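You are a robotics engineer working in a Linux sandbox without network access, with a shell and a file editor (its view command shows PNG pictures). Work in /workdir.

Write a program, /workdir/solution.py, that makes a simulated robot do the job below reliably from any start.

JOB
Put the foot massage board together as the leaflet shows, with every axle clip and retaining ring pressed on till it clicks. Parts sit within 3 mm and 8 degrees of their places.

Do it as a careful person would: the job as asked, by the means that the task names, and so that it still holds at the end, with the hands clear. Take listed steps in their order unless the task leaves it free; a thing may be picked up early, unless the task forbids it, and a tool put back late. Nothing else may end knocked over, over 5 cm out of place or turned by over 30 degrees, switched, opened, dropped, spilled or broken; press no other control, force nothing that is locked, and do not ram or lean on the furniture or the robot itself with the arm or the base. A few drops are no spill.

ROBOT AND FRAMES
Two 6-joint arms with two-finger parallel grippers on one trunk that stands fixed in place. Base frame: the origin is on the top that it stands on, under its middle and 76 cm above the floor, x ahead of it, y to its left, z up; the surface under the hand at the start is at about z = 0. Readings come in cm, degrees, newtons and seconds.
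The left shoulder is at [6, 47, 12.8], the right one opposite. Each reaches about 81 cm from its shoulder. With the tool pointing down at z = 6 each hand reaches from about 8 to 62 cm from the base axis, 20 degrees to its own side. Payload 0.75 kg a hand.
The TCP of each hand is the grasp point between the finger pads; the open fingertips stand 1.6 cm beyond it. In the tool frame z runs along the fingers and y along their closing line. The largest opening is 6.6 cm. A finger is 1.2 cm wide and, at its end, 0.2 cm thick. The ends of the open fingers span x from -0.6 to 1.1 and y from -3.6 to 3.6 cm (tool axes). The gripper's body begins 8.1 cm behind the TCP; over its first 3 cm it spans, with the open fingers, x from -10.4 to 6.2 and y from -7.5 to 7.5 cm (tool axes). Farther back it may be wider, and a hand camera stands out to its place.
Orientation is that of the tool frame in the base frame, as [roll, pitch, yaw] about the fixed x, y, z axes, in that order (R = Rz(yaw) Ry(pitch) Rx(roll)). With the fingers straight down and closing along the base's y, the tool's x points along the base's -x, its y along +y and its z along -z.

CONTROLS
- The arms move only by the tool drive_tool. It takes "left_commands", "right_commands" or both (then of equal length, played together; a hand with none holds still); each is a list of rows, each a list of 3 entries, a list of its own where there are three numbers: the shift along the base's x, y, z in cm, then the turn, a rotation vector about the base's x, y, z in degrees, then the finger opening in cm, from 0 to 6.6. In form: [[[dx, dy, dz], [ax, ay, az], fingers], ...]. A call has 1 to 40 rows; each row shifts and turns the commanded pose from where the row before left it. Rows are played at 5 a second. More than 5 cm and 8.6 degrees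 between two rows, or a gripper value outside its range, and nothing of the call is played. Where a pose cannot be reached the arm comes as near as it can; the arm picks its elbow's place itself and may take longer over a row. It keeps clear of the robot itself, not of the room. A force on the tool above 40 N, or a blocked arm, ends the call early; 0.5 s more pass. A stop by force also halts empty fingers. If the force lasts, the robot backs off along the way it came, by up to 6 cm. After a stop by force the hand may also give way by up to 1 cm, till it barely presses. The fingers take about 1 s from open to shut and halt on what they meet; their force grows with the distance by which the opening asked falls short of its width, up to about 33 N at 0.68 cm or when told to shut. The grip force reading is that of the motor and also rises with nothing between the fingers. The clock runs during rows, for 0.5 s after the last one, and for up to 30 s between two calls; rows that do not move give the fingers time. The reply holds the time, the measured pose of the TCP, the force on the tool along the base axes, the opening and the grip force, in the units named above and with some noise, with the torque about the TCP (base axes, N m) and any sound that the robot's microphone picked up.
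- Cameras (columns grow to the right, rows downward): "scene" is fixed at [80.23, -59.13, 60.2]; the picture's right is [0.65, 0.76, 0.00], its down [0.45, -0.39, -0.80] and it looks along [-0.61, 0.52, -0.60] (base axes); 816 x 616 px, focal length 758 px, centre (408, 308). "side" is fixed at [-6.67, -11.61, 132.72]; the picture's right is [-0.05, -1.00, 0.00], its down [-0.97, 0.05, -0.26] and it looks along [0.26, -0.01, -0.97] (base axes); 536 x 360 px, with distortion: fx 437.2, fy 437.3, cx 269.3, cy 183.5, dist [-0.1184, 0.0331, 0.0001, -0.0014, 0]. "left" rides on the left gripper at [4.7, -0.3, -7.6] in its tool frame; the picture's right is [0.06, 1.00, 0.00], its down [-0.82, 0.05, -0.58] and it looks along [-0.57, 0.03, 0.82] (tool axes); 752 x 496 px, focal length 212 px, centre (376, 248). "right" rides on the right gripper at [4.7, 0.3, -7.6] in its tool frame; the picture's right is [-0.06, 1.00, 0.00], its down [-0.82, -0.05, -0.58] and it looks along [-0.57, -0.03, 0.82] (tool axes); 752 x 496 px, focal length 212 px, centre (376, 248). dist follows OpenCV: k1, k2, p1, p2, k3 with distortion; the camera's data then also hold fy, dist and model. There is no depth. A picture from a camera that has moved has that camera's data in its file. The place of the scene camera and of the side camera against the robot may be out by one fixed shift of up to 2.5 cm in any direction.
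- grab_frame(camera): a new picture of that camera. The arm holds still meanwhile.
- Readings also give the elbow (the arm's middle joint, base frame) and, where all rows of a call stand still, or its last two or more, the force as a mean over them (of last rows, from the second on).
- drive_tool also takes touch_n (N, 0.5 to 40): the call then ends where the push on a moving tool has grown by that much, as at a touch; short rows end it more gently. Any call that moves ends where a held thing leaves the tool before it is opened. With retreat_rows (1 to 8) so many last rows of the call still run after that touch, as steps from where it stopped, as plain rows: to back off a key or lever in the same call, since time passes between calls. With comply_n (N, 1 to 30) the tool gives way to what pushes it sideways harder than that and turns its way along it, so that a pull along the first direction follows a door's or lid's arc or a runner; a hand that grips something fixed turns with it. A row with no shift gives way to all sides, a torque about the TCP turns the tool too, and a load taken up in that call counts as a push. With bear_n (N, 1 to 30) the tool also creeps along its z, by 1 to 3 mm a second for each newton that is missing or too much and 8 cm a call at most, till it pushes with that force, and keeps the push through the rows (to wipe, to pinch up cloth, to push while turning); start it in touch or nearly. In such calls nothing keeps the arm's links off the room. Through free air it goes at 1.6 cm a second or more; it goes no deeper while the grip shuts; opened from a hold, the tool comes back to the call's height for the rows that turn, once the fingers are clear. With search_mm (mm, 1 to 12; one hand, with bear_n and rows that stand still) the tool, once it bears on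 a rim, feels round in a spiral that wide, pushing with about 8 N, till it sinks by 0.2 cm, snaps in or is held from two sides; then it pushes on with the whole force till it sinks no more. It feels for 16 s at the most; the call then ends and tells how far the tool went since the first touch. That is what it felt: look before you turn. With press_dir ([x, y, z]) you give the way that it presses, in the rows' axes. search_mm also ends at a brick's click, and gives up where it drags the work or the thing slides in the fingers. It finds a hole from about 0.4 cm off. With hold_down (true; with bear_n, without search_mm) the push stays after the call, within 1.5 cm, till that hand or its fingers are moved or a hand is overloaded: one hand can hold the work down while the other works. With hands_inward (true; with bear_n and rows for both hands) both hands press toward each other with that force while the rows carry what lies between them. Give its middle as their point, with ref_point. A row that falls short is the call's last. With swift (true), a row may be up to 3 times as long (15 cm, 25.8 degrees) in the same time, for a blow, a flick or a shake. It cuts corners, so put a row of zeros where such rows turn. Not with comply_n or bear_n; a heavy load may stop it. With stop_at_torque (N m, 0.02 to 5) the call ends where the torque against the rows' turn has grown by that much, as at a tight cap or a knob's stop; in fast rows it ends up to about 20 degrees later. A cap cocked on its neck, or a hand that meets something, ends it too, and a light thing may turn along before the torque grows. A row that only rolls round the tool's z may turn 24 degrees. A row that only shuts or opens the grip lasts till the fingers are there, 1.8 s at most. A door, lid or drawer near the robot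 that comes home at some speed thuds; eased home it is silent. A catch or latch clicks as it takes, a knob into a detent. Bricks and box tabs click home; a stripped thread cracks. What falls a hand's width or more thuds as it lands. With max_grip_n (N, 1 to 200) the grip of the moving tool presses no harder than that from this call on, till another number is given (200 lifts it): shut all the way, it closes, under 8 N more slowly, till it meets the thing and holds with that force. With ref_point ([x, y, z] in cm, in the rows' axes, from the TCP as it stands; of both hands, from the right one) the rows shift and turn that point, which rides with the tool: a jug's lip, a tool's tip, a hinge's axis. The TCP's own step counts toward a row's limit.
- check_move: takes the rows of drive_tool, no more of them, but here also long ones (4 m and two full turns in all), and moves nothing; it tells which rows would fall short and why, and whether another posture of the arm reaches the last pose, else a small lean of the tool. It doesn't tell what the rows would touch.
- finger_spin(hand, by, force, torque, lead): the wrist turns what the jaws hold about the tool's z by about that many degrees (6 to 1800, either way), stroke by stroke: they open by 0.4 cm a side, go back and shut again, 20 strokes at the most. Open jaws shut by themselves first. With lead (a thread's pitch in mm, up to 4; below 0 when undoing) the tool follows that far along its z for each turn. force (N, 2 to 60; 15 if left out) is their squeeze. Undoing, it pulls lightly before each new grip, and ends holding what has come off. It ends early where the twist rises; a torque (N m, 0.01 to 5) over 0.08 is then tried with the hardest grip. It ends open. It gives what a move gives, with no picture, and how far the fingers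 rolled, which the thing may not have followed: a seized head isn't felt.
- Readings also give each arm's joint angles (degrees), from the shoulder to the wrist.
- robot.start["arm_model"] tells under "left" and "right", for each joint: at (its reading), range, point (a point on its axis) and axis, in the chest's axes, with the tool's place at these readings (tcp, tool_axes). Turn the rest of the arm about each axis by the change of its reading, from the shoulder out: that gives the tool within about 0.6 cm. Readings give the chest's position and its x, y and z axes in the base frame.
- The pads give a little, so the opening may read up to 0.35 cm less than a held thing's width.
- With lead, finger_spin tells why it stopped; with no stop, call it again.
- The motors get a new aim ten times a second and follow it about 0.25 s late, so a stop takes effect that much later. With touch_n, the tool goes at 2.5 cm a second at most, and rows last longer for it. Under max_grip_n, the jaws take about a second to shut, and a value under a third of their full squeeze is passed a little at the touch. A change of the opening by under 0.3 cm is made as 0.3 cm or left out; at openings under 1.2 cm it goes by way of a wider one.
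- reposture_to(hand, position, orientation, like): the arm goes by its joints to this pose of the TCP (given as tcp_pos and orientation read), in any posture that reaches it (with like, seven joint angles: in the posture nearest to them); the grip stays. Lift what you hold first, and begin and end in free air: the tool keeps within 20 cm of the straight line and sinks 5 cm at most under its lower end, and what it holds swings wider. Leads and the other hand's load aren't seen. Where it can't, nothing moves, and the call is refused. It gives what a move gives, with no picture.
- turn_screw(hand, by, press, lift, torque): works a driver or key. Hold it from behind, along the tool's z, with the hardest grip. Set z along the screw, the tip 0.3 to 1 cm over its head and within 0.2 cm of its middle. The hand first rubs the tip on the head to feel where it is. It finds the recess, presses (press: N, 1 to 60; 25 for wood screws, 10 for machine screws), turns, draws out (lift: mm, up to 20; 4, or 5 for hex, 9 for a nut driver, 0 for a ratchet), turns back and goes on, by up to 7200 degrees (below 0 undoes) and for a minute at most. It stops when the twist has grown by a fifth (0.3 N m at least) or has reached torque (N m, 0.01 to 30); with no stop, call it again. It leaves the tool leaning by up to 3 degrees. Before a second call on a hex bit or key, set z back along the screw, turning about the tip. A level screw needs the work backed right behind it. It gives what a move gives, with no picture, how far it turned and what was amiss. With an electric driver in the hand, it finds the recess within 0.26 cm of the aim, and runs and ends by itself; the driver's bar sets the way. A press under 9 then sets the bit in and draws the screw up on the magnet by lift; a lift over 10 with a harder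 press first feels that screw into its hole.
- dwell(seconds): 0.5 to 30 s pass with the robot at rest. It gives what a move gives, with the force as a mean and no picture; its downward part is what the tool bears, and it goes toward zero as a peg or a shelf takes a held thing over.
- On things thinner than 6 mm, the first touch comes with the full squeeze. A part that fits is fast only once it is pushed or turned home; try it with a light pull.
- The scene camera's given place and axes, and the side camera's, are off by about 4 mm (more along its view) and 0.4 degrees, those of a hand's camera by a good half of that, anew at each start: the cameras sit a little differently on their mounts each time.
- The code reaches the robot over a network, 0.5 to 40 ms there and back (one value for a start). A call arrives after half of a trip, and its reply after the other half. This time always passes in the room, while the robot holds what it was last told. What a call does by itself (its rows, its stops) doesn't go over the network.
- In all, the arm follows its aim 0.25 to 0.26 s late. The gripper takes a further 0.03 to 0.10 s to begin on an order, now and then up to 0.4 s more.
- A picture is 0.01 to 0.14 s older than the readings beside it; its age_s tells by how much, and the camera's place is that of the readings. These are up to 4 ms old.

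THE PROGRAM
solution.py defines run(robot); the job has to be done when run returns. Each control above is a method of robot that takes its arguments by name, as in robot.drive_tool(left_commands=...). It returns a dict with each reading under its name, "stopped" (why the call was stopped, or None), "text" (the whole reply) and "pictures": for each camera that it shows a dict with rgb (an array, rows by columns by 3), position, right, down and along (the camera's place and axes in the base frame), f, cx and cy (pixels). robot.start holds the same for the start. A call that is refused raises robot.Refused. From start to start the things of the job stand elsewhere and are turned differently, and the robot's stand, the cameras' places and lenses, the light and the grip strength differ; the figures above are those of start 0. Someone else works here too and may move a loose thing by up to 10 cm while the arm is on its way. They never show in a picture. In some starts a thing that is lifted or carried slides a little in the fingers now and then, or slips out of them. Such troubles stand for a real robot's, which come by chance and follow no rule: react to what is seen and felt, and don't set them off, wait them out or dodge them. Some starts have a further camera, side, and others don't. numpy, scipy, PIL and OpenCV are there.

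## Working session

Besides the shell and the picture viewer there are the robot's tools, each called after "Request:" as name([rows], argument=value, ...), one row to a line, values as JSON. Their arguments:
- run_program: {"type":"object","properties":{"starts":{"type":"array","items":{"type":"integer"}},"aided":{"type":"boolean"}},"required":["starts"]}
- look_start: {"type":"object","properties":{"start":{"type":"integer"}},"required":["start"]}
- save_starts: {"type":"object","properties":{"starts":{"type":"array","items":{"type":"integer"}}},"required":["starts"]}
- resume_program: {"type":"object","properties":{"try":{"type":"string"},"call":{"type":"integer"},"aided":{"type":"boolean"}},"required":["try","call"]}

Start 0 reads:
time: 0.0
left_tcp_pos: [29.02, -0.74, 21.63]
left_orientation: [179.4, -0.3, 179.9]
left_contact_force: [0.4, -0.9, -0.1]
left_ft_torque: [0.04, 0.06, 0.01]
left_finger_gap: 6.59
left_grip_force: 0.1
left_joint angles: [64.3, 47.9, 0.0, 16.2, 0.0, 116.6, 64.1]
left_elbow: [17.4, 23.31, 28.49]
right_tcp_pos: [34.14, -37.41, 27.98]
right_orientation: [-179.7, -0.5, -179.9]
right_contact_force: [0.0, 0.2, 0.1]
right_ft_torque: [-0.04, 0.03, 0.0]
right_finger_gap: 6.59
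right_grip_force: 0.2
right_joint angles: [18.9, -10.7, 0.0, 92.0, -0.1, 99.3, 18.6]
right_elbow: [6.19, -46.91, 43.41]
chest position: [0.01, 0.0, 12.81]
chest axes: [[1.0, -0.0004, 0.0], [0.0004, 1.0, 0.0], [0.0, 0.0, 1.0]]
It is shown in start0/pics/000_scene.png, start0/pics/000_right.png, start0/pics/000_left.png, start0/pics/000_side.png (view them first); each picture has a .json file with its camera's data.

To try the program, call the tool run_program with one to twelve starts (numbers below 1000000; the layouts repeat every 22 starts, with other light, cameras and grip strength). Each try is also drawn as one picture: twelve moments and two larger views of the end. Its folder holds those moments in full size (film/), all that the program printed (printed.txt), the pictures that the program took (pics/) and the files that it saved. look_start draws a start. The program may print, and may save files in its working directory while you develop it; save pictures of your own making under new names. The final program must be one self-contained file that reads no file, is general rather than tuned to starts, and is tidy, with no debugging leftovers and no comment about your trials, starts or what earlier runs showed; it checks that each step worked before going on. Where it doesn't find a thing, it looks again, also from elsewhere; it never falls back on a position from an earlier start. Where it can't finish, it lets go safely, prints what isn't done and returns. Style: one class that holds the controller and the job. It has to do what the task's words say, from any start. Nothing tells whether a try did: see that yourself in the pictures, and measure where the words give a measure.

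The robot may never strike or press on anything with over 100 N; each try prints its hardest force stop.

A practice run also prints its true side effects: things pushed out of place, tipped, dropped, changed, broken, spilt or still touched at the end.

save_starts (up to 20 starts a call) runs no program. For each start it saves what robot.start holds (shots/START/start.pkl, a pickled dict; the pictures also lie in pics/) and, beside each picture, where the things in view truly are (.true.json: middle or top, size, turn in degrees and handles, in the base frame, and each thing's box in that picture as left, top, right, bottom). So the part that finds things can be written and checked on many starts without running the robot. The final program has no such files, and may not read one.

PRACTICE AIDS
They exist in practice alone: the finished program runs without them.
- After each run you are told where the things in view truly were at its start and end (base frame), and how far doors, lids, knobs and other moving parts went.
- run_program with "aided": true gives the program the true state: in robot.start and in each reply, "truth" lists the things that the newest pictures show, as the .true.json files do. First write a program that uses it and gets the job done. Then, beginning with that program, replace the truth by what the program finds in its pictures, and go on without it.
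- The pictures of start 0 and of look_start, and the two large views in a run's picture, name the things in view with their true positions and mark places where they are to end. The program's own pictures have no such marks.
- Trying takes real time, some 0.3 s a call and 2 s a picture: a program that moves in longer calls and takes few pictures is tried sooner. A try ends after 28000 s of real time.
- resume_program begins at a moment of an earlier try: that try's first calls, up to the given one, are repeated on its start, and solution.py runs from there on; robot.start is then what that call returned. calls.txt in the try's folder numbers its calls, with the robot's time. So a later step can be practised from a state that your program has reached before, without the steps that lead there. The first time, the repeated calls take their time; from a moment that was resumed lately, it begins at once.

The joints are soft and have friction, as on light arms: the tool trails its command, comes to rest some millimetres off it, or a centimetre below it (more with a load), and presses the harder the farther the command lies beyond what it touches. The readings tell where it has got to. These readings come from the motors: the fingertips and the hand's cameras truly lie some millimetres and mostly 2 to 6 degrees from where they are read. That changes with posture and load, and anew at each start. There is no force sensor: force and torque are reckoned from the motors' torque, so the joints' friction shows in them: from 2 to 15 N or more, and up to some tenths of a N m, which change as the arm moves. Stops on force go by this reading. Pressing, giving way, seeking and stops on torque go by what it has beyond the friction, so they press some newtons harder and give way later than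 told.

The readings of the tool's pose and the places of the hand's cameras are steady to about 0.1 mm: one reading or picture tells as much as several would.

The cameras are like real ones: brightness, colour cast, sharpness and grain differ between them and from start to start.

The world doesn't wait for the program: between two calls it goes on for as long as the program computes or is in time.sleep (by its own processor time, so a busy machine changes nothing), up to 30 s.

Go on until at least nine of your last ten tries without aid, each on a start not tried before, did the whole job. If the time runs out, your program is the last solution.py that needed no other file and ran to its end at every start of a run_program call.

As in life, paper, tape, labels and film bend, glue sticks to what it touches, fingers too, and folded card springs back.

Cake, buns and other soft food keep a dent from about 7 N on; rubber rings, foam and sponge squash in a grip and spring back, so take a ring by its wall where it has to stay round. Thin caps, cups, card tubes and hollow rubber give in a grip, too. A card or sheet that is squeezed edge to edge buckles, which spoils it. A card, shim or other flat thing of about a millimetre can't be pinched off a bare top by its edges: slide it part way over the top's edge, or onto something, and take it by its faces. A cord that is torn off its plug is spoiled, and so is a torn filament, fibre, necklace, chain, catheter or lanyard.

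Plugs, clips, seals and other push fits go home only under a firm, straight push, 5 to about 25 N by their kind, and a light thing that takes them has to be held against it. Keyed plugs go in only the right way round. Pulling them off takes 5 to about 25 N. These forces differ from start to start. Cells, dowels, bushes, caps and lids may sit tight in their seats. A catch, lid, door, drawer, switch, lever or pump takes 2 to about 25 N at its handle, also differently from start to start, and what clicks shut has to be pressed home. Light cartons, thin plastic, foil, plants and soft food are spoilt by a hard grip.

```bash
cd /workdir; ls -laR . | head -60; for f in start0/pics/*.json; do echo $f; cat $f; echo; done; nproc; free -g; python3 -c "import cv2, numpy, scipy; print(cv2.__version__, numpy.__version__, scipy.__version__)"
```

```text
.:
total 16
drwxr-xr-x  4 agent agent 4096 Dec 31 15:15 .
drwxr-xr-x 22 root  root  4096 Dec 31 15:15 ..
drwxr-xr-x  2 agent agent 4096 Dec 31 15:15 pics
drwxr-xr-x  3 agent agent 4096 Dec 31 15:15 start0

./pics:
total 8
drwxr-xr-x 2 agent agent 4096 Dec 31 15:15 .
drwxr-xr-x 4 agent agent 4096 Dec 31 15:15 ..

./start0:
total 12
drwxr-xr-x 3 agent agent 4096 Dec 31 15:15 .
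drwxr-xr-x 4 agent agent 4096 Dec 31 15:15 ..
drwxr-xr-x 2 agent agent 4096 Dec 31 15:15 pics

./start0/pics:
total 2076
drwxr-xr-x 2 agent agent   4096 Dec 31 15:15 .
drwxr-xr-x 3 agent agent   4096 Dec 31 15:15 ..
-rw-r--r-- 1 agent agent    195 Jan  1  1970 000_left.json
-rw-r--r-- 1 agent agent 559030 Jan  1  1970 000_left.png
-rw-r--r-- 1 agent agent    196 Jan  1  1970 000_right.json
-rw-r--r-- 1 agent agent 535488 Jan  1  1970 000_right.png
-rw-r--r-- 1 agent agent    194 Jan  1  1970 000_scene.json
-rw-r--r-- 1 agent agent 740312 Jan  1  1970 000_scene.png
-rw-r--r-- 1 agent agent    276 Jan  1  1970 000_side.json
-rw-r--r-- 1 agent agent 260289 Jan  1  1970 000_side.png
start0/pics/000_left.json
{"position": [24.39, -1.24, 29.38], "right": [-0.0587, 0.9983, 0.0117], "down": [0.8197, 0.0415, 0.5713], "along": [0.5698, 0.0431, -0.8207], "f": 212.4, "cx": 376.0, "cy": 248.0, "age_s": 0.049}
start0/pics/000_right.json
{"position": [29.47, -37.21, 35.57], "right": [0.0563, 0.9984, -0.0049], "down": [0.8221, -0.0436, 0.5677], "along": [0.5666, -0.036, -0.8232], "f": 212.4, "cx": 376.0, "cy": 248.0, "age_s": 0.05}
start0/pics/000_scene.json
{"position": [80.23, -59.13, 60.2], "right": [0.6509, 0.7592, 0.0], "down": [0.4531, -0.3885, -0.8024], "along": [-0.6091, 0.5223, -0.5968], "f": 758.3, "cx": 408.0, "cy": 308.0, "age_s": 0.046}
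start0/pics/000_side.json
{"position": [-6.67, -11.61, 132.72], "right": [-0.0497, -0.9988, 0.0], "down": [-0.9655, 0.048, -0.2559], "along": [0.2556, -0.0127, -0.9667], "f": 437.2, "cx": 269.3, "cy": 183.5, "fy": 437.3, "dist": [-0.1184, 0.0331, 0.0001, -0.0014, 0], "model": "radial", "age_s": 0.045}
2
               total        used        free      shared  buff/cache   available
Mem:               3           0           3           0           0           3
Swap:              0           0           0
4.12.0 2.3.5 1.16.1
```

View /workdir/start0/pics/000_scene.png

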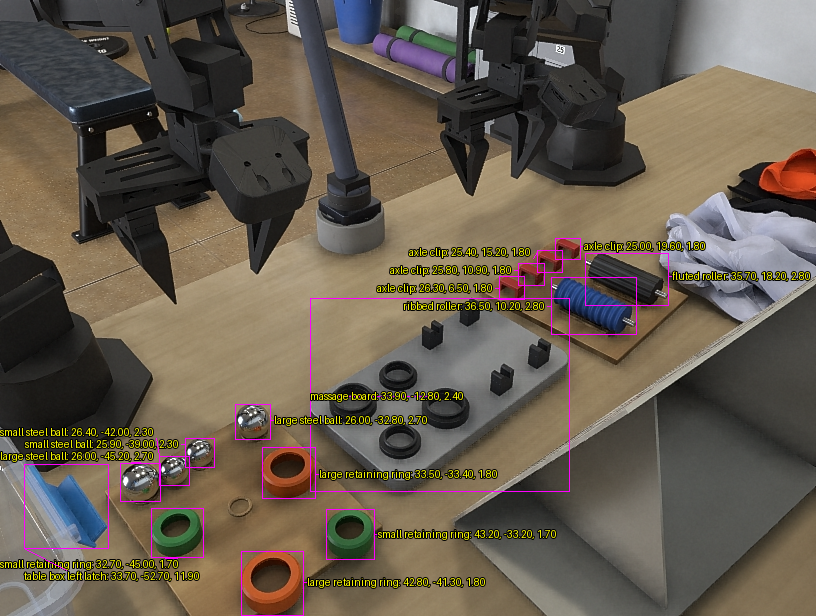

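View /workdir/start0/pics/000_right.png

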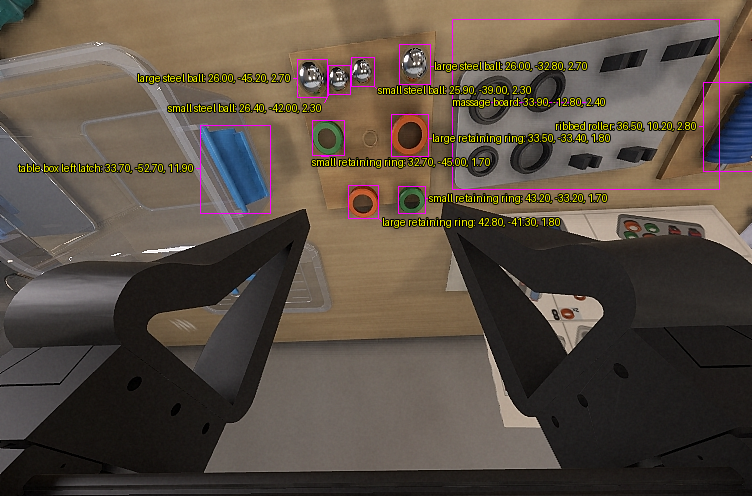

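View /workdir/start0/pics/000_left.png

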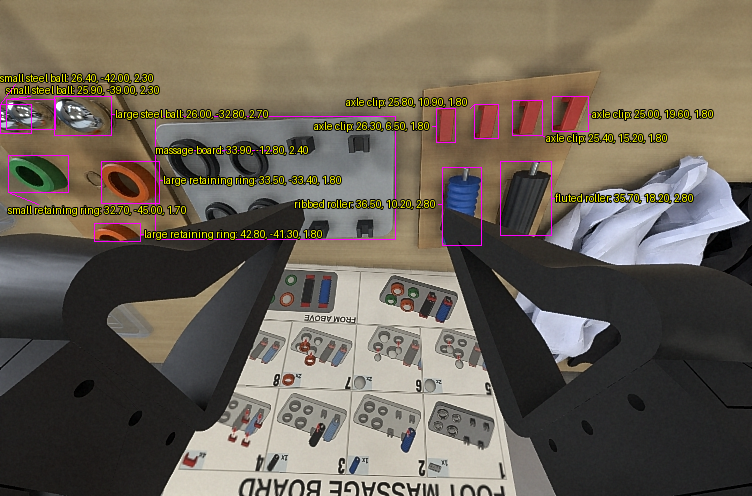

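View /workdir/start0/pics/000_side.png

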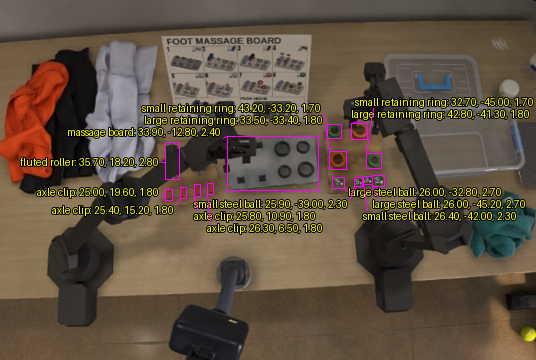

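Request:
save_starts(starts=[0,1,2,3,4,5,6,7,8,9,10,11,12,13,14,15,16,17,18,19])

```text
shots/0: start.pkl, pics/000_scene.true.json, pics/000_right.true.json, pics/000_left.true.json, pics/000_side.true.json
shots/1: start.pkl, pics/000_scene.true.json, pics/000_right.true.json, pics/000_left.true.json, pics/000_side.true.json
shots/2: start.pkl, pics/000_scene.true.json, pics/000_right.true.json, pics/000_left.true.json, pics/000_side.true.json
shots/3: start.pkl, pics/000_scene.true.json, pics/000_right.true.json, pics/000_left.true.json, pics/000_side.true.json
shots/4: start.pkl, pics/000_scene.true.json, pics/000_right.true.json, pics/000_left.true.json, pics/000_side.true.json
shots/5: start.pkl, pics/000_scene.true.json, pics/000_right.true.json, pics/000_left.true.json, pics/000_side.true.json
shots/6: start.pkl, pics/000_scene.true.json, pics/000_right.true.json, pics/000_left.true.json, pics/000_side.true.json
shots/7: start.pkl, pics/000_scene.true.json, pics/000_right.true.json, pics/000_left.true.json, pics/000_side.true.json
shots/8: start.pkl, pics/000_scene.true.json, pics/000_right.true.json, pics/000_left.true.json, pics/000_side.true.json
shots/9: start.pkl, pics/000_scene.true.json, pics/000_right.true.json, pics/000_left.true.json, pics/000_side.true.json
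shots/10: start.pkl, pics/000_scene.true.json, pics/000_right.true.json, pics/000_left.true.json, pics/000_side.true.json
shots/11: start.pkl, pics/000_scene.true.json, pics/000_right.true.json, pics/000_left.true.json, pics/000_side.true.json
shots/12: start.pkl, pics/000_scene.true.json, pics/000_right.true.json, pics/000_left.true.json, pics/000_side.true.json
shots/13: start.pkl, pics/000_scene.true.json, pics/000_right.true.json, pics/000_left.true.json, pics/000_side.true.json
shots/14: start.pkl, pics/000_scene.true.json, pics/000_right.true.json, pics/000_left.true.json, pics/000_side.true.json
shots/15: start.pkl, pics/000_scene.true.json, pics/000_right.true.json, pics/000_left.true.json, pics/000_side.true.json
start 16: the simulator could not run this start; take another
shots/17: start.pkl, pics/000_scene.true.json, pics/000_right.true.json, pics/000_left.true.json, pics/000_side.true.json
shots/18: start.pkl, pics/000_scene.true.json, pics/000_right.true.json, pics/000_left.true.json, pics/000_side.true.json
shots/19: start.pkl, pics/000_scene.true.json, pics/000_right.true.json, pics/000_left.true.json, pics/000_side.true.json
```

Request:
save_starts(starts=[20,21,22,23,24,25,26,27,28,29,30,31,32,33,34,35,36,37,38,39])

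```text
shots/20: start.pkl, pics/000_scene.true.json, pics/000_right.true.json, pics/000_left.true.json, pics/000_side.true.json
shots/21: start.pkl, pics/000_scene.true.json, pics/000_right.true.json, pics/000_left.true.json, pics/000_side.true.json
shots/22: start.pkl, pics/000_scene.true.json, pics/000_right.true.json, pics/000_left.true.json, pics/000_side.true.json
shots/23: start.pkl, pics/000_scene.true.json, pics/000_right.true.json, pics/000_left.true.json, pics/000_side.true.json
shots/24: start.pkl, pics/000_scene.true.json, pics/000_right.true.json, pics/000_left.true.json, pics/000_side.true.json
start 25: the simulator could not run this start; take another
shots/26: start.pkl, pics/000_scene.true.json, pics/000_right.true.json, pics/000_left.true.json, pics/000_side.true.json
shots/27: start.pkl, pics/000_scene.true.json, pics/000_right.true.json, pics/000_left.true.json, pics/000_side.true.json
shots/28: start.pkl, pics/000_scene.true.json, pics/000_right.true.json, pics/000_left.true.json, pics/000_side.true.json
shots/29: start.pkl, pics/000_scene.true.json, pics/000_right.true.json, pics/000_left.true.json, pics/000_side.true.json
shots/30: start.pkl, pics/000_scene.true.json, pics/000_right.true.json, pics/000_left.true.json, pics/000_side.true.json
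shots/31: start.pkl, pics/000_scene.true.json, pics/000_right.true.json, pics/000_left.true.json, pics/000_side.true.json
shots/32: start.pkl, pics/000_scene.true.json, pics/000_right.true.json, pics/000_left.true.json, pics/000_side.true.json
shots/33: start.pkl, pics/000_scene.true.json, pics/000_right.true.json, pics/000_left.true.json, pics/000_side.true.json
shots/34: start.pkl, pics/000_scene.true.json, pics/000_right.true.json, pics/000_left.true.json, pics/000_side.true.json
shots/35: start.pkl, pics/000_scene.true.json, pics/000_right.true.json, pics/000_left.true.json, pics/000_side.true.json
shots/36: start.pkl, pics/000_scene.true.json, pics/000_right.true.json, pics/000_left.true.json, pics/000_side.true.json
shots/37: start.pkl, pics/000_scene.true.json, pics/000_right.true.json, pics/000_left.true.json, pics/000_side.true.json
shots/38: start.pkl, pics/000_scene.true.json, pics/000_right.true.json, pics/000_left.true.json, pics/000_side.true.json
shots/39: start.pkl, pics/000_scene.true.json, pics/000_right.true.json, pics/000_left.true.json, pics/000_side.true.json
```

```bash
cd /workdir; ls shots/0 shots/0/pics; cat shots/0/pics/000_side.true.json; echo; python3 -c "
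import pickle
d=pickle.load(open('shots/0/start.pkl','rb'))
for k,v in d.items():
    if k=='pictures':
        for c,p in v.items(): print(c,{a:(b if a!='rgb' else b.shape) for a,b in p.items()})
    else: print(k,v)
"; pip list 2>/dev/null; which gcc g++ cc
```

```text
shots/0:
pics
start.pkl

shots/0/pics:
000_left.json
000_left.png
000_left.true.json
000_right.json
000_right.png
000_right.true.json
000_scene.json
000_scene.png
000_scene.true.json
000_side.json
000_side.png
000_side.true.json
{"time_s": 0.0, "things": [{"name": "massage board", "centre": [33.9, -12.8, 2.4], "size": [28.0, 15.6, 4.7], "yaw": -87.0, "tilt": 0, "foot_top_z": [0.0, 4.7], "box": [227, 136, 318, 190]}, {"name": "ribbed roller", "centre": [36.5, 10.2, 2.8], "size": [3.7, 3.7, 12.0], "yaw": -84.0, "tilt": 90, "foot_top_z": [0.8, 4.7]}, {"name": "fluted roller", "centre": [35.7, 18.2, 2.8], "size": [3.7, 3.7, 12.0], "yaw": -84.0, "tilt": 90, "foot_top_z": [0.8, 4.7], "box": [165, 142, 179, 179]}, {"name": "large steel ball", "centre": [26.0, -32.8, 2.7], "size": [3.6, 3.6, 3.6], "yaw": -90.0, "tilt": 0, "foot_top_z": [0.9, 4.5], "box": [332, 177, 344, 188]}, {"name": "large steel ball", "centre": [26.0, -45.2, 2.7], "size": [3.6, 3.6, 3.6], "yaw": -90.0, "tilt": 1, "foot_top_z": [0.9, 4.5], "box": [372, 175, 384, 186]}, {"name": "small steel ball", "centre": [25.9, -39.0, 2.3], "size": [2.8, 2.8, 2.8], "yaw": -90.0, "tilt": 2, "foot_top_z": [0.8, 3.8], "box": [354, 177, 362, 186]}, {"name": "small steel ball", "centre": [26.4, -42.0, 2.3], "size": [2.8, 2.8, 2.8], "yaw": 153.0, "tilt": 106, "foot_top_z": [0.0, 4.6], "box": [363, 176, 372, 184]}, {"name": "axle clip", "centre": [25.0, 19.6, 1.8], "size": [3.1, 1.4, 1.7], "yaw": 6.0, "tilt": 0, "foot_top_z": [0.9, 2.6], "box": [165, 189, 172, 200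]}, {"name": "axle clip", "centre": [25.4, 15.2, 1.8], "size": [3.1, 1.4, 1.7], "yaw": 6.0, "tilt": 0, "foot_top_z": [0.9, 2.6], "box": [180, 187, 186, 198]}, {"name": "axle clip", "centre": [25.8, 10.9, 1.8], "size": [3.1, 1.4, 1.7], "yaw": 6.0, "tilt": 0, "foot_top_z": [0.9, 2.6], "box": [194, 184, 200, 196]}, {"name": "axle clip", "centre": [26.3, 6.5, 1.8], "size": [3.1, 1.4, 1.7], "yaw": 6.0, "tilt": 0, "foot_top_z": [0.9, 2.6], "box": [207, 183, 213, 194]}, {"name": "large retaining ring", "centre": [33.5, -33.4, 1.8], "size": [5.0, 5.1, 1.9], "yaw": -90.0, "tilt": 0, "foot_top_z": [0.9, 2.8], "box": [329, 151, 346, 169]}, {"name": "large retaining ring", "centre": [42.8, -41.3, 1.8], "size": [5.0, 5.1, 1.9], "yaw": 175.0, "tilt": 0, "foot_top_z": [0.9, 2.8], "box": [351, 123, 367, 139]}, {"name": "small retaining ring", "centre": [43.2, -33.2, 1.7], "size": [4.2, 4.3, 1.7], "yaw": 162.0, "tilt": 0, "foot_top_z": [0.9, 2.6], "box": [327, 124, 341, 138]}, {"name": "small retaining ring", "centre": [32.7, -45.0, 1.7], "size": [4.2, 4.3, 1.7], "yaw": -90.0, "tilt": 0, "foot_top_z": [0.9, 2.6], "box": [366, 153, 381, 168]}, {"name": "table box left latch", "centre": [33.7, -52.7, 11.9], "handles": [[33.7, -52.8, 11.1]], "moves": "turns", "axis": [-1.0, -0.02, 0.0], "pivot": [33.7, -53.4, 13.8], "now": 148.0, "shut_open": [0.0, 150.0]}]}
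stopped None
text time: 0.0
left_tcp_pos: [29.02, -0.74, 21.63]
left_orientation: [179.4, -0.3, 179.9]
left_contact_force: [0.4, -0.9, -0.1]
left_ft_torque: [0.04, 0.06, 0.01]
left_finger_gap: 6.59
left_grip_force: 0.1
left_joint angles: [64.3, 47.9, 0.0, 16.2, 0.0, 116.6, 64.1]
left_elbow: [17.4, 23.31, 28.49]
right_tcp_pos: [34.14, -37.41, 27.98]
right_orientation: [-179.7, -0.5, -179.9]
right_contact_force: [0.0, 0.2, 0.1]
right_ft_torque: [-0.04, 0.03, 0.0]
right_finger_gap: 6.59
right_grip_force: 0.2
right_joint angles: [18.9, -10.7, 0.0, 92.0, -0.1, 99.3, 18.6]
right_elbow: [6.19, -46.91, 43.41]
chest position: [0.01, 0.0, 12.81]
chest axes: [[1.0, -0.0004, 0.0], [0.0004, 1.0, 0.0], [0.0, 0.0, 1.0]]
time 0.0
left_tcp_pos [29.02, -0.74, 21.63]
left_orientation [179.4, -0.3, 179.9]
left_contact_force [0.4, -0.9, -0.1]
left_ft_torque [0.04, 0.06, 0.01]
left_finger_gap 6.59
left_grip_force 0.1
left_joint angles [64.3, 47.9, 0.0, 16.2, 0.0, 116.6, 64.1]
left_elbow [17.4, 23.31, 28.49]
right_tcp_pos [34.14, -37.41, 27.98]
right_orientation [-179.7, -0.5, -179.9]
right_contact_force [0.0, 0.2, 0.1]
right_ft_torque [-0.04, 0.03, 0.0]
right_finger_gap 6.59
right_grip_force 0.2
right_joint angles [18.9, -10.7, 0.0, 92.0, -0.1, 99.3, 18.6]
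right_elbow [6.19, -46.91, 43.41]
chest position [0.01, 0.0, 12.81]
chest axes [[1.0, -0.0004, 0.0], [0.0004, 1.0, 0.0], [0.0, 0.0, 1.0]]
scene {'position': array([ 80.23, -59.13,  60.2 ]), 'right': array([0.6509, 0.7592, 0.    ]), 'down': array([ 0.4531, -0.3885, -0.8024]), 'along': array([-0.6091,  0.5223, -0.5968]), 'f': 758.3, 'cx': 408.0, 'cy': 308.0, 'age_s': 0.046, 'rgb': (616, 816, 3)}
right {'position': array([ 29.47, -37.21,  35.57]), 'right': array([ 0.0563,  0.9984, -0.0049]), 'down': array([ 0.8221, -0.0436,  0.5677]), 'along': array([ 0.5666, -0.036 , -0.8232]), 'f': 212.4, 'cx': 376.0, 'cy': 248.0, 'age_s': 0.05, 'rgb': (496, 752, 3)}
left {'position': array([24.39, -1.24, 29.38]), 'right': array([-0.0587,  0.9983,  0.0117]), 'down': array([0.8197, 0.0415, 0.5713]), 'along': array([ 0.5698,  0.0431, -0.8207]), 'f': 212.4, 'cx': 376.0, 'cy': 248.0, 'age_s': 0.049, 'rgb': (496, 752, 3)}
side {'position': array([ -6.67, -11.61, 132.72]), 'right': array([-0.0497, -0.9988,  0.    ]), 'down': array([-0.9655,  0.048 , -0.2559]), 'along': array([ 0.2556, -0.0127, -0.9667]), 'f': 437.2, 'cx': 269.3, 'cy': 183.5, 'fy': 437.3, 'dist': array([-1.184e-01,  3.310e-02,  1.000e-04, -1.400e-03,  0.000e+00]), 'model': 'radial', 'age_s': 0.045, 'rgb': (360, 536, 3)}
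arm_model {'left': {'at': [64.26, 47.9, 0.01, 16.18, 0.01, 116.63, 64.14], 'range': [[-175.0, 175.0], [-104.0, 70.0], [0.0, 0.0], [2.0, 178.0], [-175.0, 175.0], [-105.0, 126.0], [-175.0, 175.0]], 'point': [[6.0, 47.0, -4.8], [6.0, 47.0, 0.0], [6.0, 47.0, 0.0], [17.4, 23.35, 15.7], [25.21, 7.15, 24.44], [29.12, -0.95, 28.81], [29.06, -0.84, 18.34]], 'axis': [[0.0, 0.0, -1.0], [0.9008, 0.4342, 0.0], [0.0, 0.0, 0.0], [0.9008, 0.4342, 0.0], [-0.3906, 0.8102, -0.4371], [0.9008, 0.4342, -0.0002], [0.0056, -0.0111, 0.9999]], 'slides': [False, False, False, False, False, False, False], 'tcp': [29.01, -0.73, 8.84], 'tool_axes': [[-1.0, 0.0013, 0.0048], [0.0014, 0.9999, 0.0111], [-0.0048, 0.0111, -0.9999]]}, 'right': {'at': [18.87, -10.71, 0.0, 91.96, -0.07, 99.34, 18.64], 'range': [[-175.0, 175.0], [-104.0, 70.0], [0.0, 0.0], [2.0, 178.0], [-175.0, 175.0], [-105.0, 126.0], [-175.0, 175.0]], 'point': [[6.0, -47.0, -4.8], [6.0, -47.0, 0.0], [6.0, -47.0, 0.0], [6.26, -46.91, 30.59], [24.96, -40.52, 33.63], [34.32, -37.32, 35.15], [34.22, -37.37, 24.68]], 'axis': [[0.0, 0.0, 1.0], [-0.3235, 0.9462, 0.0], [0.0, 0.0, 0.0], [-0.3235, 0.9462, 0.0], [0.9352, 0.3197, 0.1522], [-0.3233, 0.9463, -0.0013], [-0.0093, -0.0045, -0.9999]], 'slides': [False, False, False, False, False, False, False], 'tcp': [34.14, -37.41, 15.18], 'tool_axes': [[-1.0, -0.003, 0.0085], [-0.0031, 1.0, -0.0045], [-0.0085, -0.0045, -1.0]]}}which: no gcc in (/usr/local/sbin:/usr/local/bin:/usr/sbin:/usr/bin:/sbin:/bin)
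which: no g++ in (/usr/local/sbin:/usr/local/bin:/usr/sbin:/usr/bin:/sbin:/bin)
which: no cc in (/usr/local/sbin:/usr/local/bin:/usr/sbin:/usr/bin:/sbin:/bin)
```

```bash
cd /workdir; mkdir -p tools view; cat > tools/mont.py <<'EOF'
import sys, cv2, numpy as np
def montage(imgs, cols, scale=1.0, labels=None):
    ims=[]
    for i,im in enumerate(imgs):
        if isinstance(im,str): im=cv2.imread(im)
        if scale!=1: im=cv2.resize(im,None,fx=scale,fy=scale,interpolation=cv2.INTER_AREA if scale<1 else cv2.INTER_CUBIC)
        else: im=im.copy()
        if labels: cv2.putText(im,str(labels[i]),(4,16),cv2.FONT_HERSHEY_SIMPLEX,0.55,(0,255,255),2)
        ims.append(im)
    h=max(i.shape[0] for i in ims); w=max(i.shape[1] for i in ims)
    rows=(len(ims)+cols-1)//cols
    out=np.zeros((rows*h,cols*w,3),np.uint8)
    for k,im in enumerate(ims):
        r,c=divmod(k,cols); out[r*h:r*h+im.shape[0],c*w:c*w+im.shape[1]]=im
    return out
if __name__=='__main__':
    out,cols,scale=sys.argv[1],int(sys.argv[2]),float(sys.argv[3])
    fs=sys.argv[4:]
    cv2.imwrite(out,montage(fs,cols,scale,[f.split('/')[-1][:-4] if 'shots' not in f else f.split('/')[1] for f in fs]))
EOF
python3 tools/mont.py view/a.png 4 0.6 $(for i in 0 1 2 3 4 5 6 7 8 9 10 11; do echo shots/$i/pics/000_scene.png; done)
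python3 tools/mont.py view/b.png 4 0.6 $(for i in 12 13 14 15 38 17 18 19 20 21 22 23; do echo shots/$i/pics/000_scene.png; done)
python3 tools/mont.py view/c.png 4 0.9 $(for i in 0 1 2 3 4 5 6 7 8 9 10 11 12 13 14 15 38 17 18 19 20 21; do echo shots/$i/pics/000_side.png; done)
```

```text
(no output)
```

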